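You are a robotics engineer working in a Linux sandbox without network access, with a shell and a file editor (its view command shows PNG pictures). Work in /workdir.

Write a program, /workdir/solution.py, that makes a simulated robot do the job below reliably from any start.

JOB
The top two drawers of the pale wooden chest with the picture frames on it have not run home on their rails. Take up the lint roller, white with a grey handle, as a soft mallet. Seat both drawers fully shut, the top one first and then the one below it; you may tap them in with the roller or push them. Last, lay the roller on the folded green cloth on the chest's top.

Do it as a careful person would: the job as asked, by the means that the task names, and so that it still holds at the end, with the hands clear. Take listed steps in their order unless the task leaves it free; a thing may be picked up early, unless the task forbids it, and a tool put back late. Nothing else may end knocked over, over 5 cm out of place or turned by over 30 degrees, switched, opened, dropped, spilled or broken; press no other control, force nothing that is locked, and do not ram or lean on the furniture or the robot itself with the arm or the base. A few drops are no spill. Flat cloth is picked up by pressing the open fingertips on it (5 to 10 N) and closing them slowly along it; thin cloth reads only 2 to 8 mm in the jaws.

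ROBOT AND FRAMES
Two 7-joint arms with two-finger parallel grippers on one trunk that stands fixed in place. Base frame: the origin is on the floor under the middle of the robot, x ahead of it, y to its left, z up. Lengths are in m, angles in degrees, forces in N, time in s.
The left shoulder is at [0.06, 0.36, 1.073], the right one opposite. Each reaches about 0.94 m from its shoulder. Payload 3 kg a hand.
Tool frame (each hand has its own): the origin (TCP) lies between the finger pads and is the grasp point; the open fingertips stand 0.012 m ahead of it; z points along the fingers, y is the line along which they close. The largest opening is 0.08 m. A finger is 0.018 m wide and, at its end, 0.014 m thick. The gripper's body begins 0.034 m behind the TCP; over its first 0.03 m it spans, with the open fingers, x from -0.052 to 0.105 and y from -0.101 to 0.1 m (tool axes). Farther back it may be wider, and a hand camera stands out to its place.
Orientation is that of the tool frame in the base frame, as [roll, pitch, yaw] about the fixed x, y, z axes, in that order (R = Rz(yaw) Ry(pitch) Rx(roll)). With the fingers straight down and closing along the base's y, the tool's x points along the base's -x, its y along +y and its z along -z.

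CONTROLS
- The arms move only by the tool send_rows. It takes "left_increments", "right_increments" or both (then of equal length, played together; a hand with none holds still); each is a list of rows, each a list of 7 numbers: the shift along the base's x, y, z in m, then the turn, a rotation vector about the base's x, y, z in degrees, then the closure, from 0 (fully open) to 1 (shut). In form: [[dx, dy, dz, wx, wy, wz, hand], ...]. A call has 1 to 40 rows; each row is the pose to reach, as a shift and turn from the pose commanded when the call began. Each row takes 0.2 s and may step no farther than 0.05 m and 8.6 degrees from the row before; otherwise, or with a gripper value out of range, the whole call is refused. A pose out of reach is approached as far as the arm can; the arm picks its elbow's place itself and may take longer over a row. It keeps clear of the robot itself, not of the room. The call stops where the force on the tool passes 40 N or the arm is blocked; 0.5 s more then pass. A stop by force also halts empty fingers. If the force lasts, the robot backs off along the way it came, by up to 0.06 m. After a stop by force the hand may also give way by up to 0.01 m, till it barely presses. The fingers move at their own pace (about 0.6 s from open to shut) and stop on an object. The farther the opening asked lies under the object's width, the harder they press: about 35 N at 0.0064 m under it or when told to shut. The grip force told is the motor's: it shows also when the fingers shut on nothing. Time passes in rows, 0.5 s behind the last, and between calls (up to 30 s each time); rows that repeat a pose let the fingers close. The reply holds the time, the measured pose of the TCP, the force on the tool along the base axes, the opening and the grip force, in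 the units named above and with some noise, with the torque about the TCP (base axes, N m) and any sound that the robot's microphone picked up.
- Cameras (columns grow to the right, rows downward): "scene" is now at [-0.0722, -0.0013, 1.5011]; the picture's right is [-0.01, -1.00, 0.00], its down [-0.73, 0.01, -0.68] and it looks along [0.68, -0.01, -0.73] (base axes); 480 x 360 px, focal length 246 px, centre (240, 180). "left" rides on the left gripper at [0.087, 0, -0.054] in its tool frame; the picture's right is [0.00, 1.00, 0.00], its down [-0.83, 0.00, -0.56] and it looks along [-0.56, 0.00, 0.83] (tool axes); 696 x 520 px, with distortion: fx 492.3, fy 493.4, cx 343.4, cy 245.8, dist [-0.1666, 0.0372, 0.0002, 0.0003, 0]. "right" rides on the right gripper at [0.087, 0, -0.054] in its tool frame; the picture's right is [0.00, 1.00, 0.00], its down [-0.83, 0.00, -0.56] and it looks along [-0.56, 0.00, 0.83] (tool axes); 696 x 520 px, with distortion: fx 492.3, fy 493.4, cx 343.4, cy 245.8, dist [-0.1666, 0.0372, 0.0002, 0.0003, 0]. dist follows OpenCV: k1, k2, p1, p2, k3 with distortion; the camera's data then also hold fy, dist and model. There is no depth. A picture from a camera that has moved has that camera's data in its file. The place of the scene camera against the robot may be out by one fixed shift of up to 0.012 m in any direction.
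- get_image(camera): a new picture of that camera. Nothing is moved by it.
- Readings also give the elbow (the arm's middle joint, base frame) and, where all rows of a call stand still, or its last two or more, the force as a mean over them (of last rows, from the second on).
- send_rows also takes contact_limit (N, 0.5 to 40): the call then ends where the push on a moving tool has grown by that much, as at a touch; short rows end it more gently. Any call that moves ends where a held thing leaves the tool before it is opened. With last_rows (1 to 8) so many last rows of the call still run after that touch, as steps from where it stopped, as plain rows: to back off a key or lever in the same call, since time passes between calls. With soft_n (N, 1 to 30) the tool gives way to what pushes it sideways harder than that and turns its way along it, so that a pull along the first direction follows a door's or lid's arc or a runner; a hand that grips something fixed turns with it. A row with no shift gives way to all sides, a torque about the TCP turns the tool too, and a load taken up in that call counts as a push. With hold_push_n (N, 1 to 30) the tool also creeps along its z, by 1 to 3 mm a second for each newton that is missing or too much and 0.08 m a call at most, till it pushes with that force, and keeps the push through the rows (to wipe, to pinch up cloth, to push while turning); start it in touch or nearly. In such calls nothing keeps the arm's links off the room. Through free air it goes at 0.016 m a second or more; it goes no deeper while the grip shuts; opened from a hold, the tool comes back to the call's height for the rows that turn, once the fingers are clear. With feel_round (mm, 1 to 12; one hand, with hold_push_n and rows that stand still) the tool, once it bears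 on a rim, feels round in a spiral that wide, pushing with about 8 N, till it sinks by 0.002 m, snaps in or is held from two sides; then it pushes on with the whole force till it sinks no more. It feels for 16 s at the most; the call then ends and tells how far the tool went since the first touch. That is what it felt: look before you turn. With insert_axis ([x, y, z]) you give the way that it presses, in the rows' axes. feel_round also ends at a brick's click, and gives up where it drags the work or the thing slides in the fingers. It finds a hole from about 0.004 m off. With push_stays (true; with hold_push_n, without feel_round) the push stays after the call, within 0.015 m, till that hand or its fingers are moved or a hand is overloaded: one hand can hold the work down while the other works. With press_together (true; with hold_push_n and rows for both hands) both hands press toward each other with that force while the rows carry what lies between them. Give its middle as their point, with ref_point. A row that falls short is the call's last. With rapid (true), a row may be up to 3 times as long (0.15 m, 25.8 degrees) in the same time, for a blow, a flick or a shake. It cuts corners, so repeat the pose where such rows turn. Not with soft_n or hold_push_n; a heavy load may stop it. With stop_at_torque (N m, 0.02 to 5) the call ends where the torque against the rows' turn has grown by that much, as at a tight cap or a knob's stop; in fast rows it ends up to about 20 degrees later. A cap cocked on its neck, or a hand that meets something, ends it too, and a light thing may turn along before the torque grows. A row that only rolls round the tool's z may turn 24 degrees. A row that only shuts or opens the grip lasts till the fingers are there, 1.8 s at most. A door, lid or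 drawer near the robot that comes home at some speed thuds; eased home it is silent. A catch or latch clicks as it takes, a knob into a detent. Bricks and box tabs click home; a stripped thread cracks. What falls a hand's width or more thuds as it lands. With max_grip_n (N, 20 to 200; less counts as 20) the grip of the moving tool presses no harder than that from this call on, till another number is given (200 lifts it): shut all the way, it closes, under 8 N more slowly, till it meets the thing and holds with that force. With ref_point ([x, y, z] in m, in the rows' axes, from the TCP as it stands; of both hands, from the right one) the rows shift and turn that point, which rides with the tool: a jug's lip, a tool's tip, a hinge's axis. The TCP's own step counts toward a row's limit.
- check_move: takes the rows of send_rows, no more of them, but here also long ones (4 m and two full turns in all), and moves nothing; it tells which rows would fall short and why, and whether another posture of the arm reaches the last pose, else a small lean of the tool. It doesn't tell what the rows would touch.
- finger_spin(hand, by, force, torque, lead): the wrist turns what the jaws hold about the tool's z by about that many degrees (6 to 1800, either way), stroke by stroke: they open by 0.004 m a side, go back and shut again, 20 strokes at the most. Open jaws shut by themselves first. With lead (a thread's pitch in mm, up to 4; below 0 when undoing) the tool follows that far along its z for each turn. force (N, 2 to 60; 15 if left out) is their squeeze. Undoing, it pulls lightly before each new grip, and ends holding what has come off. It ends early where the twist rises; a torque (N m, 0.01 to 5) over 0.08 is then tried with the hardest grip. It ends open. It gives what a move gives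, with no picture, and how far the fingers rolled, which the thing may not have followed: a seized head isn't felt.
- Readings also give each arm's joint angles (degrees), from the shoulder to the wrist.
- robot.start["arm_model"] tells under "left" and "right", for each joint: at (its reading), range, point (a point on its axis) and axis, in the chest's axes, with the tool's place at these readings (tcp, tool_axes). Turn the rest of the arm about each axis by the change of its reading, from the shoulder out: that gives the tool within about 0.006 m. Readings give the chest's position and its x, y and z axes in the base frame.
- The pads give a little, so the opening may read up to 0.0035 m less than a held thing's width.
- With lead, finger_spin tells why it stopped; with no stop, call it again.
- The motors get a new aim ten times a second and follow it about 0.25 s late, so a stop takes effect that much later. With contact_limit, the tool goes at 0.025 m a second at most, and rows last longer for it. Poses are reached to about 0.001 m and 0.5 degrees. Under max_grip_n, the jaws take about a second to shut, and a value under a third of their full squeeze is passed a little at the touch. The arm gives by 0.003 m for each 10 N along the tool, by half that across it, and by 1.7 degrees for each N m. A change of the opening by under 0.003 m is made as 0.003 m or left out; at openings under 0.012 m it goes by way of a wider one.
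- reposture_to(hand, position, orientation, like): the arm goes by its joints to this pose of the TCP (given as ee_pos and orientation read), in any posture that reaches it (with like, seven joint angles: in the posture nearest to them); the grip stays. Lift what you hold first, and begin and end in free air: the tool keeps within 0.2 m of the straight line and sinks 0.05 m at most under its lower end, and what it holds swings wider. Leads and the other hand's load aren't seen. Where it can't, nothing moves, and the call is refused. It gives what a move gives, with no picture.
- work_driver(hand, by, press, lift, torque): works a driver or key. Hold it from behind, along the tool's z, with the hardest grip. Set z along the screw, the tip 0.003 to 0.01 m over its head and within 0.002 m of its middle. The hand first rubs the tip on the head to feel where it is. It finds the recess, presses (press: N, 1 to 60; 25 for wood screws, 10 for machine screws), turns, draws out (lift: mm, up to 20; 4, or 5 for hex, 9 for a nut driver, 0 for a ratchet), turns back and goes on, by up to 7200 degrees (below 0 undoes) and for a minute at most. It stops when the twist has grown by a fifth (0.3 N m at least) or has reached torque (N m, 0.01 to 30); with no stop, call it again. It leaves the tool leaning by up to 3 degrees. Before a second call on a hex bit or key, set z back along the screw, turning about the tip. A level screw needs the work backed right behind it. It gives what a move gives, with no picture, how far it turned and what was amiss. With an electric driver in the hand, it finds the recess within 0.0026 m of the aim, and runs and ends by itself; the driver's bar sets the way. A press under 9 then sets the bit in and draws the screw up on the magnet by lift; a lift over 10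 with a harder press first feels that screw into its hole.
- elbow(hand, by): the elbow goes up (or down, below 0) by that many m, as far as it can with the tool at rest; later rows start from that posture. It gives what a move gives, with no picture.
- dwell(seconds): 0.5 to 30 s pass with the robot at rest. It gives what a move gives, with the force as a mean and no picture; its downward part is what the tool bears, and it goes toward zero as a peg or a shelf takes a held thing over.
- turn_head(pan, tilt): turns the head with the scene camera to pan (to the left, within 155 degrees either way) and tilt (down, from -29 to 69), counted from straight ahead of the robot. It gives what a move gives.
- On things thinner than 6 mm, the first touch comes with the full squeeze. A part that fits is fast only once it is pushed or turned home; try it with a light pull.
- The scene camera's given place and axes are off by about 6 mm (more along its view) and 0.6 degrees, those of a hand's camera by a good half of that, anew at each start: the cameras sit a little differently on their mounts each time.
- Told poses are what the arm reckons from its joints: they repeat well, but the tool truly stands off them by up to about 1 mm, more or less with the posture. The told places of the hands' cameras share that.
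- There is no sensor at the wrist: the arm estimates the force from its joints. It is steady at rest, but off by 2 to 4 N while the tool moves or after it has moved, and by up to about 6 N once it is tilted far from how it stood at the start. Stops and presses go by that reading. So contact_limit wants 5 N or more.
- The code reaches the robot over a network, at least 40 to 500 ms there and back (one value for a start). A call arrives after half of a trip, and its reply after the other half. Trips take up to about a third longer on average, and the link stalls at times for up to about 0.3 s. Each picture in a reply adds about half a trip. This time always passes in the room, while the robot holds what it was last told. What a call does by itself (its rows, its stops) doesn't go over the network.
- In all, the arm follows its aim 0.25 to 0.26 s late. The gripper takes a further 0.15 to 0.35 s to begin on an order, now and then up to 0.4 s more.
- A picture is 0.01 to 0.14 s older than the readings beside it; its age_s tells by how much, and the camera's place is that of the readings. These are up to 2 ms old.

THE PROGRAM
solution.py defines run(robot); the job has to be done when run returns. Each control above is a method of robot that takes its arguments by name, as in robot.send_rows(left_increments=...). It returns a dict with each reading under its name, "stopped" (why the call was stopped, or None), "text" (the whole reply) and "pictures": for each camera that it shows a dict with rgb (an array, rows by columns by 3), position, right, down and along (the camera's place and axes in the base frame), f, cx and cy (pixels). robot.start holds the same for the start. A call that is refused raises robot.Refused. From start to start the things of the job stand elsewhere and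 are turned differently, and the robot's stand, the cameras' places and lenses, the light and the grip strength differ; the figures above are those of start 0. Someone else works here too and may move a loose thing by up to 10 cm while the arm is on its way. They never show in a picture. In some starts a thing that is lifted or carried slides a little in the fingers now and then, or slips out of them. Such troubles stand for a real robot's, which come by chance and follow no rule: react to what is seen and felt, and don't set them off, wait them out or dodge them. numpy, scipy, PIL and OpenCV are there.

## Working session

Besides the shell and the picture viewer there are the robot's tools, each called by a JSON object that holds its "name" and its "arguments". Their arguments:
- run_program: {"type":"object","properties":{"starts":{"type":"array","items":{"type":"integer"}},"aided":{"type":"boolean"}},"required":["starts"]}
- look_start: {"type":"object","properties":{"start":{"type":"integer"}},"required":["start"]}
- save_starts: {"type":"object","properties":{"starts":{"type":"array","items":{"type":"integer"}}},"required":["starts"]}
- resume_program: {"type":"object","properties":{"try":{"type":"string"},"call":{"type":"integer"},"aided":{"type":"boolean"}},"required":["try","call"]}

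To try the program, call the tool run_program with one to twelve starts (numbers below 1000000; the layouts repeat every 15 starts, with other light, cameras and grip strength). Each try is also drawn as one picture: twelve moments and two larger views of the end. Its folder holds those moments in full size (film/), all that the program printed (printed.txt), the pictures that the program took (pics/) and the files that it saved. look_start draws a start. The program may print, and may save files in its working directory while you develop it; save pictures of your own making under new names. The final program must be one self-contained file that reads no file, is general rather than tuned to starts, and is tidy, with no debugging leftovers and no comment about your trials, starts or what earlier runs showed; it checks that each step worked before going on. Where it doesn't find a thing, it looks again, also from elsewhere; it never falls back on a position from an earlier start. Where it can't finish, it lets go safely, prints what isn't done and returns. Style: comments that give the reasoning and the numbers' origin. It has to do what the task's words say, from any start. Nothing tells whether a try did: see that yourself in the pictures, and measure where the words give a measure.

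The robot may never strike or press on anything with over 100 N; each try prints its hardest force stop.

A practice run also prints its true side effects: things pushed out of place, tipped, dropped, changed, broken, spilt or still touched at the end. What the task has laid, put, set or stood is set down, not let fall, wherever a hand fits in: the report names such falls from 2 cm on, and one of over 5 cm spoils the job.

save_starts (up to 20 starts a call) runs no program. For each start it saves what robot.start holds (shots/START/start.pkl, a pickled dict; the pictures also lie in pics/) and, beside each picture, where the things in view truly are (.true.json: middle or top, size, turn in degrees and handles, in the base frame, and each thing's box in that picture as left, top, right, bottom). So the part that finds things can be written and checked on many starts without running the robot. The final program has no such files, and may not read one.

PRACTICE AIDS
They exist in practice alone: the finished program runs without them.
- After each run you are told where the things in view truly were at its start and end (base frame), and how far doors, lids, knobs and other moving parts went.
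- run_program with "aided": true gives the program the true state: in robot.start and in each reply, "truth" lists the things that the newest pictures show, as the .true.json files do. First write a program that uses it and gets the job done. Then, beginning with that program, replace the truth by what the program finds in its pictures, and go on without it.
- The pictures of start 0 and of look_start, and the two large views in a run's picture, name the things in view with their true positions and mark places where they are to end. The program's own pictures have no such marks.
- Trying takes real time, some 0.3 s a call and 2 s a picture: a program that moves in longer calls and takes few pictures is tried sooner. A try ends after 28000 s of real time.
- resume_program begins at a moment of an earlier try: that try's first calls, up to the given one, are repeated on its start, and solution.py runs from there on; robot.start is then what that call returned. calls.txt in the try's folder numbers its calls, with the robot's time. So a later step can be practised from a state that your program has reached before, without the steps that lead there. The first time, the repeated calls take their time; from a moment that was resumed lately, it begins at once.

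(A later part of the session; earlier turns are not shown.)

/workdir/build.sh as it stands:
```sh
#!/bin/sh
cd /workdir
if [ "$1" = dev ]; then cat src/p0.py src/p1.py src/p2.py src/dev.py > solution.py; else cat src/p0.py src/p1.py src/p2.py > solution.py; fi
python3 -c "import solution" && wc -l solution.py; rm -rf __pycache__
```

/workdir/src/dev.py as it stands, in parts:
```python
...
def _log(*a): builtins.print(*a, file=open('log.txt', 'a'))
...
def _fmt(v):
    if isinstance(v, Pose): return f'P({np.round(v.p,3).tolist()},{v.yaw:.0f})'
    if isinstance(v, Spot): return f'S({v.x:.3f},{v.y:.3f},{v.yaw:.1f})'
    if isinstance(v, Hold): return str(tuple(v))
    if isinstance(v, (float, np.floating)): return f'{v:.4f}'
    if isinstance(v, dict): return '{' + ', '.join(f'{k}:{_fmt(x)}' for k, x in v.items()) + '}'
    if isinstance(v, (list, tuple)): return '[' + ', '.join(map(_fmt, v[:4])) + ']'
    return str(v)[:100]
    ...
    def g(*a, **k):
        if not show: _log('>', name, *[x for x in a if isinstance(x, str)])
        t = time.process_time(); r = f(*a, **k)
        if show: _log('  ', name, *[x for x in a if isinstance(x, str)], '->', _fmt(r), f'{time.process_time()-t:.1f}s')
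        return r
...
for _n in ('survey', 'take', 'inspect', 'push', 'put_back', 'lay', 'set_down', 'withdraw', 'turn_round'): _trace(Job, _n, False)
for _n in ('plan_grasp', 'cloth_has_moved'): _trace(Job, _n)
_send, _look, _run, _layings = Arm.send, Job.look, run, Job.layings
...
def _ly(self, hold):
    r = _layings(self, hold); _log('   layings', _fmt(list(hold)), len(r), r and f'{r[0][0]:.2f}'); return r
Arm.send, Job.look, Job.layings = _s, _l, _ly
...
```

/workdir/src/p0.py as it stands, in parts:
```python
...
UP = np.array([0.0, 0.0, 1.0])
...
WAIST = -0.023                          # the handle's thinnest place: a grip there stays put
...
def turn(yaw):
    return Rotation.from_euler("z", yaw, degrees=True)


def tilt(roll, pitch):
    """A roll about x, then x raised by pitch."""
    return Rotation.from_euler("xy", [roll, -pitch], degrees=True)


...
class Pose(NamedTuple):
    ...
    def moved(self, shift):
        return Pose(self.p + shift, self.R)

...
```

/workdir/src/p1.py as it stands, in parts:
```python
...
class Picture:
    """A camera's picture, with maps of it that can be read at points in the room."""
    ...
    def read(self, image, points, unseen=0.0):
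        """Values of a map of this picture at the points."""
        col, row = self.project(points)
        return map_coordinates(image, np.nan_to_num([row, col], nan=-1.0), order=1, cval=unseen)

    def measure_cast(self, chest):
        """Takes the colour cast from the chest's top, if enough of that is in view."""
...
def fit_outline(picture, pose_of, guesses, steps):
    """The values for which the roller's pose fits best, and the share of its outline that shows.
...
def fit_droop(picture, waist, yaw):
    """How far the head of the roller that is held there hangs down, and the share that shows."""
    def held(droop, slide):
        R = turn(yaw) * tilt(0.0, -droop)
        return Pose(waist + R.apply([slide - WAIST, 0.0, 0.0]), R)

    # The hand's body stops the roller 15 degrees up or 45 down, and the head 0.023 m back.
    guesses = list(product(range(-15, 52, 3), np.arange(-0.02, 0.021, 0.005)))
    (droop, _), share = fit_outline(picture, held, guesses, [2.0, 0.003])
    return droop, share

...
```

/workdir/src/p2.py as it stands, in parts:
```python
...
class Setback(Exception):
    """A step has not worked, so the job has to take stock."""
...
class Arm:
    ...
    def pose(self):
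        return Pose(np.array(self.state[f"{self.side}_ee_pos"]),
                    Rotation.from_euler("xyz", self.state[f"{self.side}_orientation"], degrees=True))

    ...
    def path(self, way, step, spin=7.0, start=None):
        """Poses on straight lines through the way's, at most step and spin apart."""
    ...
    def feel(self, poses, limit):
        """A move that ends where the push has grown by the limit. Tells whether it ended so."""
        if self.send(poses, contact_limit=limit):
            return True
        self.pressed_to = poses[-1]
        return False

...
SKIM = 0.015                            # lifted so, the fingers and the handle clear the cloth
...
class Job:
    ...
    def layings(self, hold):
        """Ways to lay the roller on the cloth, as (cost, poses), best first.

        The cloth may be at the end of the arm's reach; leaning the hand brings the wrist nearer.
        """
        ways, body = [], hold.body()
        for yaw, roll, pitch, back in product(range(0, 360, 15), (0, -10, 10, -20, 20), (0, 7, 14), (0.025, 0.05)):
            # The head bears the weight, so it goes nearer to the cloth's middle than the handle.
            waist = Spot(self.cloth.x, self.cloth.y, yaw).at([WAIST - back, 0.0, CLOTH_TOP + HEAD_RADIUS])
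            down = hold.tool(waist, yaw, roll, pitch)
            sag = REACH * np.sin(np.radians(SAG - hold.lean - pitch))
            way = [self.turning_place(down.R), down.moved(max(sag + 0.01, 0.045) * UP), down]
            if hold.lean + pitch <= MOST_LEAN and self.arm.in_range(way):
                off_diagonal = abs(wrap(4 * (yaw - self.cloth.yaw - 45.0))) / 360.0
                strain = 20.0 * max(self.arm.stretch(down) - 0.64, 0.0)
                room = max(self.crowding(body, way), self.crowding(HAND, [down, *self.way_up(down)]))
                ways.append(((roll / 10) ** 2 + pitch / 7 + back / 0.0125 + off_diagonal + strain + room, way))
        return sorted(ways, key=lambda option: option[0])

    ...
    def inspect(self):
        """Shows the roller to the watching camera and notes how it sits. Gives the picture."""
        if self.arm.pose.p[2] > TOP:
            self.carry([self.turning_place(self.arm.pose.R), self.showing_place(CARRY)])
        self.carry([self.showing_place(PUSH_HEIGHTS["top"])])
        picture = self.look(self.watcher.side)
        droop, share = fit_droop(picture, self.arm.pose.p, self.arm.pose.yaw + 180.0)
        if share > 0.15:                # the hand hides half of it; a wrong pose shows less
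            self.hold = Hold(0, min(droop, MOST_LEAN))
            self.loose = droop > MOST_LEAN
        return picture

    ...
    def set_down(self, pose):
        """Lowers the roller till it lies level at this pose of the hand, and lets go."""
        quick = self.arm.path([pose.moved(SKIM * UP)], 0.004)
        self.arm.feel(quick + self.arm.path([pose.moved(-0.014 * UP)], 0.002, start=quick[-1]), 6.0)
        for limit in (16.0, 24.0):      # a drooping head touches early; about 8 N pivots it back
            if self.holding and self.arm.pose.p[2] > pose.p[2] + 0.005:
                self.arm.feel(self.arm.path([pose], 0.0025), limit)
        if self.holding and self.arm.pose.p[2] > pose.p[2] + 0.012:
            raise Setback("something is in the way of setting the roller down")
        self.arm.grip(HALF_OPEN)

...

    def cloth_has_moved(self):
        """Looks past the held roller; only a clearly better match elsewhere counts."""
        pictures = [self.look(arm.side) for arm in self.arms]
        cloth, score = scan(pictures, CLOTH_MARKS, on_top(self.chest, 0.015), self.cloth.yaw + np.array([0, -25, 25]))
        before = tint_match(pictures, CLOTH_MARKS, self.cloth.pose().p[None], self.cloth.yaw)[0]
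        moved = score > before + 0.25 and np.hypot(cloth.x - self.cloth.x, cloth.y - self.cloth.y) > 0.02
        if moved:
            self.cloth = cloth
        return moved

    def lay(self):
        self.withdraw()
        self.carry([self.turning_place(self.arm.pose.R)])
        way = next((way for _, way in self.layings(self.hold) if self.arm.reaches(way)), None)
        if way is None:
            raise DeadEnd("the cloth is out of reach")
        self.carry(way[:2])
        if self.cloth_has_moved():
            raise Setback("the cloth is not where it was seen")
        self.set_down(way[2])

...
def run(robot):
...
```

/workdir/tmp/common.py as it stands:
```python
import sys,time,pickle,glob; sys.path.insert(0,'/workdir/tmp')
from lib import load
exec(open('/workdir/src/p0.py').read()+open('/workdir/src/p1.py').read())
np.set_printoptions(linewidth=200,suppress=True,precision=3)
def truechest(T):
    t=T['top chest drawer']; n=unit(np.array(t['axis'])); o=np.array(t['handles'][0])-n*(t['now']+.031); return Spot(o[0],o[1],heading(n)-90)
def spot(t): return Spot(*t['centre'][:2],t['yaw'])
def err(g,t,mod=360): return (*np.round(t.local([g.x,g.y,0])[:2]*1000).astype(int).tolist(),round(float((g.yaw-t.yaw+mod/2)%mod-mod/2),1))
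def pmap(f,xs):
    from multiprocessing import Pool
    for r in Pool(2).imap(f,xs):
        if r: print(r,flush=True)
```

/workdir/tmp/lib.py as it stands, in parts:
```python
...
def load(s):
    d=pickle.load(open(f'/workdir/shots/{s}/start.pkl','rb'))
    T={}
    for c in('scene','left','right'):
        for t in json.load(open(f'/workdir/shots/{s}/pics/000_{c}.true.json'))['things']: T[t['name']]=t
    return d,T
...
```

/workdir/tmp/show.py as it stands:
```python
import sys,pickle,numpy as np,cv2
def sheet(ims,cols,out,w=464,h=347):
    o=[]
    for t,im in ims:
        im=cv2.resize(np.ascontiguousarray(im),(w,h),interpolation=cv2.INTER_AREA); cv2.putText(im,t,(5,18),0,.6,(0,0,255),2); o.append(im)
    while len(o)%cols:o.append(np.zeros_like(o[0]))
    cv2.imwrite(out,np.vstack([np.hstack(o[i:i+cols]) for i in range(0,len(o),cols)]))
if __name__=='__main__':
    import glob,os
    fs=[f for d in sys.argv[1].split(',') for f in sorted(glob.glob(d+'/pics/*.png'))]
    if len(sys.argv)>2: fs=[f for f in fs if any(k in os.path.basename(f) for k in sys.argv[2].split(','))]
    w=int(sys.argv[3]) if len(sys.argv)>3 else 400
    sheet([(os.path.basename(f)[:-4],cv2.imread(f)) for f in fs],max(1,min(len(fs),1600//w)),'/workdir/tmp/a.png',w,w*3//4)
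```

```bash
cd /workdir && for s in 17 24 13 19; do echo "== $s"; grep -E "fit_droop|TRUE|cloth_has|find_cloth|drawer_out|!!| (30|32|34|6|16|24)\.0 p" runs/010_start$s/log.txt | cut -c1-190 | awk 'NR>6' ; done
```

```text
== 17
   find_cloth -> S(0.824,-0.333,64.3) 0.1s
       TRUE roller [0.622, -0.196, 1.046] 153.0 pitch 0.0 in hand [-88.  -4. 316.]
       TRUE roller [0.622, -0.196, 1.046] 153.0 pitch 0.0 in hand [-18.   0.  89.]
       TRUE roller [0.622, -0.196, 1.046] 153.0 pitch 0.0 in hand [-21.  -2.  -1.]
       TRUE roller [0.393, 0.137, 0.977] 43.0 pitch 17.5 in hand [-19.  -1.   8.]
   fit_droop -> [22.7971, 0.2840] 0.2s
   drawer_out top -> 0.0490 0.0s
     r t52.5 n34 30.0 p [0.503, 0.1143, 0.9881] e [-20, 22, 3] F [-1.9, 1.7, 0.3] gap 0.0232 q7 106.8 rot 0 elb [0.19, -0.21, 1.33] stopped in row 26 (right hand): the force on the tool chan
       TRUE roller [0.392, 0.138, 0.977] 44.0 pitch 19.7 in hand [-19.   0.   9.]
   fit_droop -> [24.3624, 0.2786] 0.2s
   drawer_out top -> 0.0000 0.0s
   drawer_out second -> 0.0470 0.0s
     r t68.5 n34 30.0 p [0.5028, 0.1134, 0.8455] e [-21, 21, 1] F [-2.9, 1.5, -0.5] gap 0.0232 q7 113.2 rot 0 elb [0.21, -0.16, 1.28] stopped in row 27 (right hand): the force on the tool ch
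       TRUE roller [0.391, 0.137, 0.975] 44.0 pitch 24.0 in hand [-17.  -1.  11.]
   fit_droop -> [30.5044, 0.2901] 0.2s
   drawer_out second -> -0.0020 0.0s
       TRUE roller [0.797, -0.34, 1.108] 15.0 pitch 0.0 in hand [-16.  -0.  12.]
       TRUE roller [0.797, -0.34, 1.107] 15.0 pitch 1.0 in hand [-16.  -0.  13.]
   cloth_has_moved -> False 0.3s
     r t86.3 n23 6.0 p [0.7776, -0.3448, 1.0699] e [0, 0, 17] F [-0.7, 1.5, 1.8] gap 0.0232 q7 -25.1 rot 1 elb [0.24, -0.35, 1.35] stopped in row 17 (right hand): the force on the tool chang
       TRUE roller [0.798, -0.343, 1.066] 15.0 pitch 0.0 in hand [-216. -194.  300.]
       TRUE roller [0.798, -0.343, 1.066] 15.0 pitch 0.0 in hand [-216. -194.  300.]
       TRUE roller [0.798, -0.343, 1.066] 15.0 pitch 0.0 in hand [-216. -194.  300.]
   find_cloth -> S(0.825,-0.333,65.2) 0.1s
       TRUE roller [0.798, -0.343, 1.066] 15.0 pitch 0.0 in hand [-216. -194.  300.]
   drawer_out top -> -0.0010 0.0s
   drawer_out second -> -0.0020 0.0s
!! Both drawers are shut and the roller lies on the cloth.
== 24
   find_cloth -> S(0.736,-0.203,42.8) 0.1s
       TRUE roller [0.583, -0.053, 1.046] 45.0 pitch 0.0 in hand [-83.  92. 316.]
       TRUE roller [0.583, -0.053, 1.046] 45.0 pitch 0.0 in hand [-19.   0.  90.]
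       TRUE roller [0.583, -0.053, 1.046] 45.0 pitch 0.0 in hand [-20.  -2.  -0.]
       TRUE roller [0.393, 0.202, 0.985] 43.0 pitch 0.0 in hand [-21.  -2.   0.]
   fit_droop -> [-4.1219, 0.4079] 0.2s
   drawer_out top -> 0.0500 0.0s
     r t51.4 n34 30.0 p [0.4983, 0.1798, 0.9853] e [-24, 23, 0] F [-2.0, 0.4, -1.5] gap 0.0233 q7 89.5 rot 1 elb [0.22, -0.19, 1.3] stopped in row 25 (right hand): the force on the tool chan
       TRUE roller [0.392, 0.202, 0.984] 45.0 pitch 2.0 in hand [-20.  -1.   2.]
   fit_droop -> [0.2786, 0.4106] 0.2s
   drawer_out top -> 0.0000 0.0s
   drawer_out second -> 0.0480 0.0s
     r t68.1 n34 30.0 p [0.4982, 0.1794, 0.845] e [-24, 22, 0] F [-0.6, 1.6, -1.1] gap 0.0231 q7 91.6 rot 0 elb [0.24, -0.16, 1.25] stopped in row 25 (right hand): the force on the tool chan
       TRUE roller [0.391, 0.201, 0.981] 44.0 pitch 6.1 in hand [-19.  -1.   4.]
   fit_droop -> [5.5782, 0.4322] 0.2s
   drawer_out second -> -0.0010 0.0s
       TRUE roller [0.707, -0.203, 1.129] 0.0 pitch 2.0 in hand [-18.  -1.   5.]
       TRUE roller [0.707, -0.203, 1.129] 0.0 pitch 2.0 in hand [-18.  -1.   5.]
   cloth_has_moved -> False 0.3s
     r t89.3 n28 6.0 p [0.6872, -0.2025, 1.0676] e [-1, 0, 15] F [0.2, 0.1, -0.2] gap 0.0229 q7 15.9 rot 1 elb [0.21, -0.32, 1.36] stopped in row 22 (right hand): the force on the tool chang
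       TRUE roller [0.706, -0.207, 1.066] 0.0 pitch 0.0 in hand [-140.  -97.  297.]
       TRUE roller [0.706, -0.207, 1.066] 0.0 pitch 0.0 in hand [-140.  -97.  297.]
       TRUE roller [0.706, -0.207, 1.066] 0.0 pitch 0.0 in hand [-140.  -97.  297.]
   find_cloth -> S(0.740,-0.203,36.4) 0.1s
       TRUE roller [0.706, -0.207, 1.066] 0.0 pitch 0.0 in hand [-140.  -97.  297.]
   drawer_out top -> -0.0010 0.0s
   drawer_out second -> -0.0010 0.0s
!! Both drawers are shut and the roller lies on the cloth.
== 13
   find_cloth -> S(0.439,-0.813,40.7) 0.1s
       TRUE roller [0.42, -0.564, 1.046] 95.0 pitch 0.0 in hand [-102.   13.  316.]
       TRUE roller [0.42, -0.564, 1.046] 95.0 pitch 0.0 in hand [-16.  -3.  90.]
       TRUE roller [0.42, -0.564, 1.046] 95.0 pitch 0.0 in hand [-21.  -0.  -1.]
       TRUE roller [0.473, -0.178, 0.975] -2.0 pitch 19.7 in hand [-20.  -1.  10.]
   fit_droop -> [22.0896, 0.3669] 0.2s
   drawer_out top -> 0.0490 0.0s
     r t55.1 n34 30.0 p [0.5332, -0.2749, 0.9862] e [1, 27, 1] F [2.4, -0.1, -1.6] gap 0.0237 q7 76.5 rot 0 elb [0.07, -0.12, 1.3] stopped in row 25 (right hand): the force on the tool chang
       TRUE roller [0.472, -0.177, 0.973] -2.0 pitch 23.8 in hand [-18.  -1.  13.]
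   fit_droop -> [26.8022, 0.3378] 0.2s
   drawer_out top -> 0.0000 0.0s
   drawer_out second -> 0.0470 0.0s
     r t70.7 n34 30.0 p [0.5327, -0.2747, 0.8467] e [0, 27, 2] F [2.5, 3.0, -1.0] gap 0.0234 q7 79.5 rot 0 elb [0.12, -0.09, 1.25] stopped in row 25 (right hand): the force on the tool chang
       TRUE roller [0.471, -0.179, 0.973] -2.0 pitch 23.8 in hand [-18.  -1.  12.]
   fit_droop -> [29.0330, 0.3440] 0.2s
   drawer_out second -> -0.0020 0.0s
       TRUE roller [0.416, -0.8, 1.109] -31.0 pitch -3.1 in hand [-17.  -0.  12.]
       TRUE roller [0.416, -0.801, 1.108] -31.0 pitch -3.0 in hand [-17.  -1.  13.]
   cloth_has_moved -> True 0.3s
!! Setback: the cloth is not where it was seen.
       TRUE roller [0.437, -0.766, 1.108] -60.0 pitch -1.0 in hand [-17.  -0.  14.]
       TRUE roller [0.437, -0.766, 1.108] -60.0 pitch -1.0 in hand [-17.  -0.  14.]
   cloth_has_moved -> False 0.3s
     r t100.6 n23 6.0 p [0.4245, -0.7478, 1.0693] e [-1, 1, 17] F [2.6, -0.6, 0.2] gap 0.0234 q7 11.4 rot 1 elb [0.11, -0.33, 1.4] stopped in row 17 (right hand): the force on the tool chang
       TRUE roller [0.433, -0.769, 1.066] -61.0 pitch 0.0 in hand [-223. -154.  298.]
       TRUE roller [0.433, -0.769, 1.066] -61.0 pitch 0.0 in hand [-223. -154.  298.]
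       TRUE roller [0.433, -0.769, 1.066] -61.0 pitch 0.0 in hand [-223. -154.  298.]
   find_cloth -> S(0.441,-0.814,39.4) 0.1s
       TRUE roller [0.433, -0.769, 1.066] -61.0 pitch 0.0 in hand [-223. -154.  298.]
   drawer_out top -> 0.0000 0.0s
   drawer_out second -> -0.0020 0.0s
!! Both drawers are shut and the roller lies on the cloth.
== 19
   find_cloth -> S(0.842,-0.234,59.4) 0.1s
       TRUE roller [0.623, -0.04, 1.046] -9.0 pitch 0.0 in hand [-130.  106.  316.]
       TRUE roller [0.623, -0.04, 1.046] -9.0 pitch 0.0 in hand [-28.  -1.  90.]
       TRUE roller [0.623, -0.04, 1.046] -9.0 pitch 0.0 in hand [-21.  -1.  -2.]
       TRUE roller [0.39, 0.182, 0.981] 45.0 pitch 12.3 in hand [-20.  -1.   4.]
   fit_droop -> [7.3480, 0.3681] 0.2s
   drawer_out top -> 0.0520 0.0s
     r t44.1 n34 30.0 p [0.4884, 0.1682, 0.9859] e [-33, 32, 1] F [0.9, 0.4, -1.8] gap 0.023 q7 98.4 rot 0 elb [0.21, -0.2, 1.31] stopped in row 15 (right hand): the force on the tool change
       TRUE roller [0.389, 0.18, 0.981] 45.0 pitch 14.4 in hand [-17.  -0.   4.]
   fit_droop -> [8.6894, 0.3613] 0.2s
   drawer_out top -> 0.0000 0.0s
   drawer_out second -> 0.0520 0.0s
     r t58.0 n34 30.0 p [0.4896, 0.1675, 0.8453] e [-32, 31, 0] F [-2.8, 2.1, -2.4] gap 0.023 q7 101.0 rot 0 elb [0.23, -0.16, 1.27] stopped in row 17 (right hand): the force on the tool cha
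       TRUE roller [0.389, 0.179, 0.981] 45.0 pitch 14.4 in hand [-17.  -1.   3.]
   fit_droop -> [9.1712, 0.3608] 0.2s
   drawer_out second -> 0.0010 0.0s
       TRUE roller [0.813, -0.242, 1.121] 15.0 pitch 19.4 in hand [-18.   0.   7.]
       TRUE roller [0.813, -0.242, 1.121] 15.0 pitch 18.5 in hand [-18.   0.   7.]
   cloth_has_moved -> True 0.3s
!! Setback: the cloth is not where it was seen.
       TRUE roller [0.799, -0.27, 1.12] 15.0 pitch 22.0 in hand [-18.   0.   6.]
       TRUE roller [0.799, -0.271, 1.119] 15.0 pitch 22.1 in hand [-17.  -1.   7.]
   cloth_has_moved -> False 0.3s
     r t88.3 n26 6.0 p [0.7804, -0.2746, 1.059] e [-1, 0, 6] F [-0.3, 0.1, 1.5] gap 0.0226 q7 -8.4 rot 1 elb [0.28, -0.34, 1.32] stopped in row 25 (right hand): the force on the tool change
       TRUE roller [0.8, -0.271, 1.066] 14.0 pitch 0.0 in hand [-218. -169.  300.]
       TRUE roller [0.8, -0.271, 1.066] 14.0 pitch 0.0 in hand [-218. -169.  300.]
       TRUE roller [0.8, -0.271, 1.066] 14.0 pitch 0.0 in hand [-218. -169.  300.]
   find_cloth -> S(0.841,-0.233,59.0) 0.1s
       TRUE roller [0.8, -0.271, 1.066] 14.0 pitch 0.0 in hand [-218. -169.  300.]
   drawer_out top -> 0.0000 0.0s
   drawer_out second -> 0.0010 0.0s
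!! Both drawers are shut and the roller lies on the cloth.
```

```bash
cd /workdir/tmp && cat > t7.py <<'EOF'
import sys, pickle, re; sys.path.insert(0, '..')
import numpy as np
from show import sheet
ims=[]
for s in (13,19,17,24):
    P=pickle.load(open(f'../runs/010_start{s}/pics.pkl','rb'))
    L=open(f'../runs/010_start{s}/log.txt').read()
    i=L.index('cloth_has_moved'); ks=[int(k) for k in re.findall(r'pic (\d+)', L[:i])][-3:]
    ims+=[(f'{s}:{k} {P[k][0]}',P[k][1]['rgb'][...,::-1]) for k in ks]
sheet(ims,3,'a.png',480,360)
EOF
python3 t7.py
```

```text
(no output)
```

View /workdir/tmp/a.png

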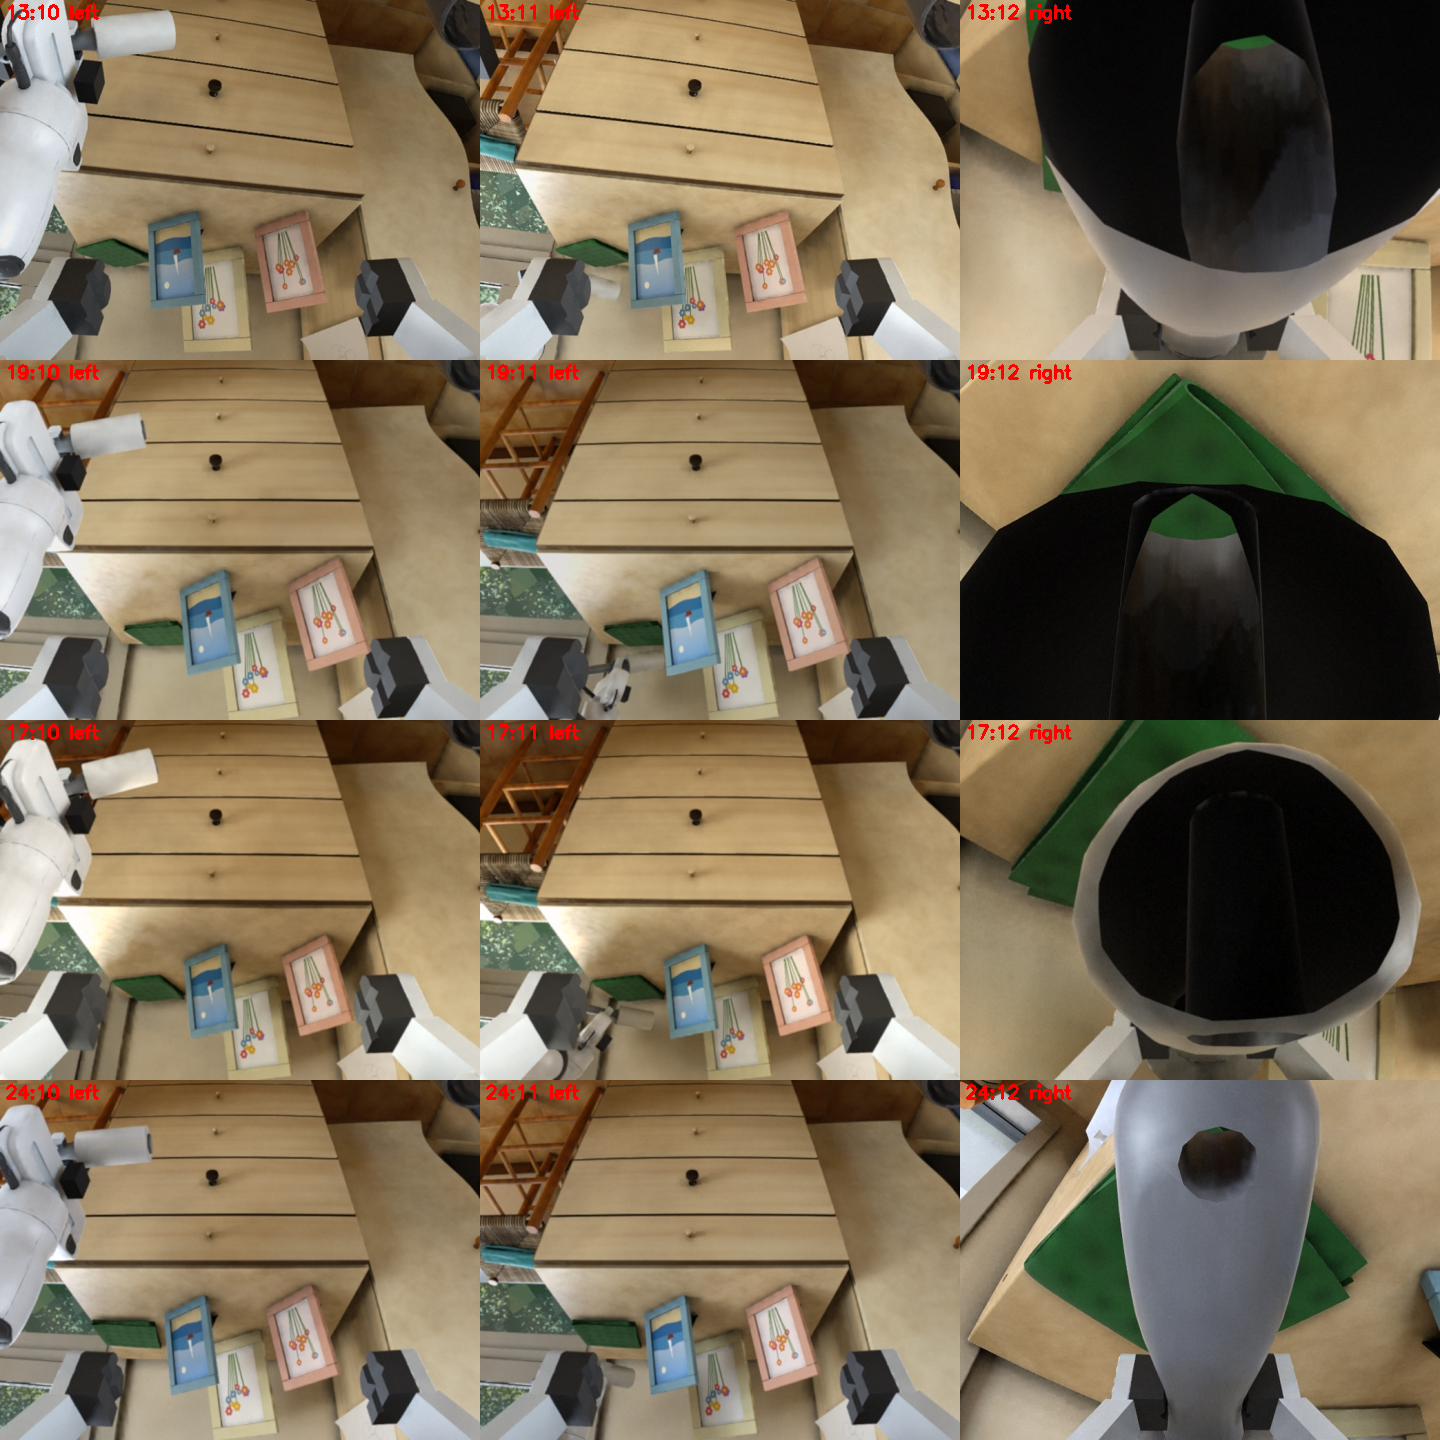

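```bash
cd /workdir/tmp && cat > t8.py <<'EOF'
from common import *
import re
def fit3(picture, waist, yaw, lift=True):
    def held(droop, slide, off):
        R = turn(yaw) * tilt(0.0, -droop)
        return Pose(waist + R.apply([slide - WAIST, 0.0, off]), R)
    guesses = list(product(range(-15, 52, 4), np.arange(-0.02, 0.021, 0.01), (-0.01,0,0.01)))
    return fit_outline(picture, held, guesses, [2.0, 0.003, 0.003])
def job(run):
    out=[]
    P=pickle.load(open(f'{run}/pics.pkl','rb')); L=open(f'{run}/log.txt').read()
    for m in re.finditer('fit_droop', L):
        k=int(re.findall(r'pic (\d+)', L[:m.start()])[-1]); cam,d,st=P[k]
        T={t['name']:t for t in st.get('truth',[])}
        if 'lint roller' not in T: continue
        t=T['lint roller']; g=np.array(t['handles'][0])-t['centre']; tp=np.degrees(np.arctan2(g[2],np.hypot(*g[:2])))
        tool=Pose(np.array(st['right_ee_pos']), Rotation.from_euler('xyz', st['right_orientation'], degrees=True))
        p=Picture(d); p.measure_cast(truechest(T))
        a=fit_droop(p,tool.p,tool.yaw+180); t0=time.time(); b=fit3(p,tool.p,tool.yaw+180)
        out.append(f'{run[-10:]} true {tp:.1f} tilt {t["tilt"]} | 2p {a[0]-tp:+.1f} sh {a[1]:.2f} | 3p {b[0][0]-tp:+.1f} {np.round(b[0][1:]*1000)} sh {b[1]:.2f} {time.time()-t0:.1f}s')
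    return '\n'.join(out)
pmap(job, sorted(glob.glob('../runs/01[0-9]_start*')))
EOF
python3 t8.py
```

```text
10_start13 true 19.7 tilt 19 | 2p +2.4 sh 0.37 | 3p -2.3 [-2. -8.] sh 0.46 0.2s
10_start13 true 23.8 tilt 24 | 2p +3.0 sh 0.34 | 3p -1.8 [-3. -8.] sh 0.48 0.2s
10_start13 true 23.8 tilt 26 | 2p +5.0 sh 0.34 | 3p -0.7 [ -3. -10.] sh 0.48 0.2s
10_start17 true 17.5 tilt 18 | 2p +5.3 sh 0.28 | 3p -3.2 [ -1. -14.] sh 0.44 0.4s
10_start17 true 19.7 tilt 20 | 2p +4.5 sh 0.28 | 3p -2.4 [ -1. -12.] sh 0.42 0.2s
10_start17 true 24.0 tilt 25 | 2p +6.9 sh 0.29 | 3p -0.9 [ -1. -12.] sh 0.43 0.2s
10_start19 true 12.3 tilt 14 | 2p -5.0 sh 0.37 | 3p -0.7 [-6.  7.] sh 0.45 0.2s
10_start19 true 14.4 tilt 16 | 2p -5.7 sh 0.36 | 3p -1.7 [-9.  6.] sh 0.44 0.2s
10_start19 true 14.4 tilt 16 | 2p -5.2 sh 0.36 | 3p -1.0 [-9.  6.] sh 0.44 0.2s
10_start24 true 0.0 tilt 1 | 2p -4.1 sh 0.42 | 3p -2.8 [-3.  2.] sh 0.42 0.2s
10_start24 true 2.0 tilt 4 | 2p -1.8 sh 0.42 | 3p -0.9 [-5.  1.] sh 0.42 0.2s
10_start24 true 6.1 tilt 9 | 2p -0.6 sh 0.44 | 3p +0.2 [-5.  1.] sh 0.44 0.2s
```

```bash
cd /workdir && python3 - <<'EOF'
def edit(path):
    global s
    s = open(path).read()
def rep(a, b, n=1):
    global s
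    assert s.count(a) == n, (a, s.count(a))
    s = s.replace(a, b)
edit('src/p1.py')
rep('''    def held(droop, slide):
        R = turn(yaw) * tilt(0.0, -droop)
        return Pose(waist + R.apply([slide - WAIST, 0.0, 0.0]), R)

    # The hand's body stops the roller 15 degrees up or 45 down, and the head 0.023 m back.
    guesses = list(product(range(-15, 52, 3), np.arange(-0.02, 0.021, 0.005)))
    (droop, _), share = fit_outline(picture, held, guesses, [2.0, 0.003])
''', '''    def held(droop, slide, rise):       # the rise takes up the error in the camera's mounting
        R = turn(yaw) * tilt(0.0, -droop)
        return Pose(waist + R.apply([slide - WAIST, 0.0, rise]), R)

    # The hand's body stops the roller 15 degrees up or 45 down, and the head 0.023 m back.
    guesses = list(product(range(-15, 52, 4), np.arange(-0.02, 0.021, 0.01), (-0.01, 0.0, 0.01)))
    (droop, _, _), share = fit_outline(picture, held, guesses, [2.0, 0.003, 0.003])
''')
open('src/p1.py', 'w').write(s)
edit('src/p2.py')
a = s.index('    def cloth_has_moved(self):'); b = s.index('    def lay(self):')
s = s[:a] + s[b:]
rep('''        if self.cloth_has_moved():
            raise Setback("the cloth is not where it was seen")
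''', '')
rep("if share > 0.15:                # the hand hides half of it; a wrong pose shows less", "if share > 0.25:                # the hand hides the handle, so about 0.45 shows")
rep("(0, 7, 14), (0.025, 0.05)):", "(0, 7, 14), (0.015, 0.04)):")
rep('''        self.arm.feel(quick + self.arm.path([pose.moved(-0.014 * UP)], 0.002, start=quick[-1]), 6.0)''',
    '''        slow = self.arm.path([pose.moved(-0.025 * UP)], 0.002, start=quick[-1])     # even if the cloth is gone
        self.arm.feel(quick + slow, 6.0)''')
rep("quick = self.arm.path([pose.moved(SKIM * UP)], 0.004)", "quick = self.arm.path([pose.moved(SKIM * UP)], 0.005)")
open('src/p2.py', 'w').write(s)
edit('src/dev.py')
rep("('plan_grasp', 'cloth_has_moved')", "('plan_grasp',)")
rep("_log('   layings', _fmt(list(hold)), len(r), r and f'{r[0][0]:.2f}'); ", "_log('   layings', _fmt(list(hold)), len(r), r and f'{r[0][0]:.2f}'); ")
open('src/dev.py', 'w').write(s)
EOF
./build.sh dev
```

```text
1044 solution.py
```

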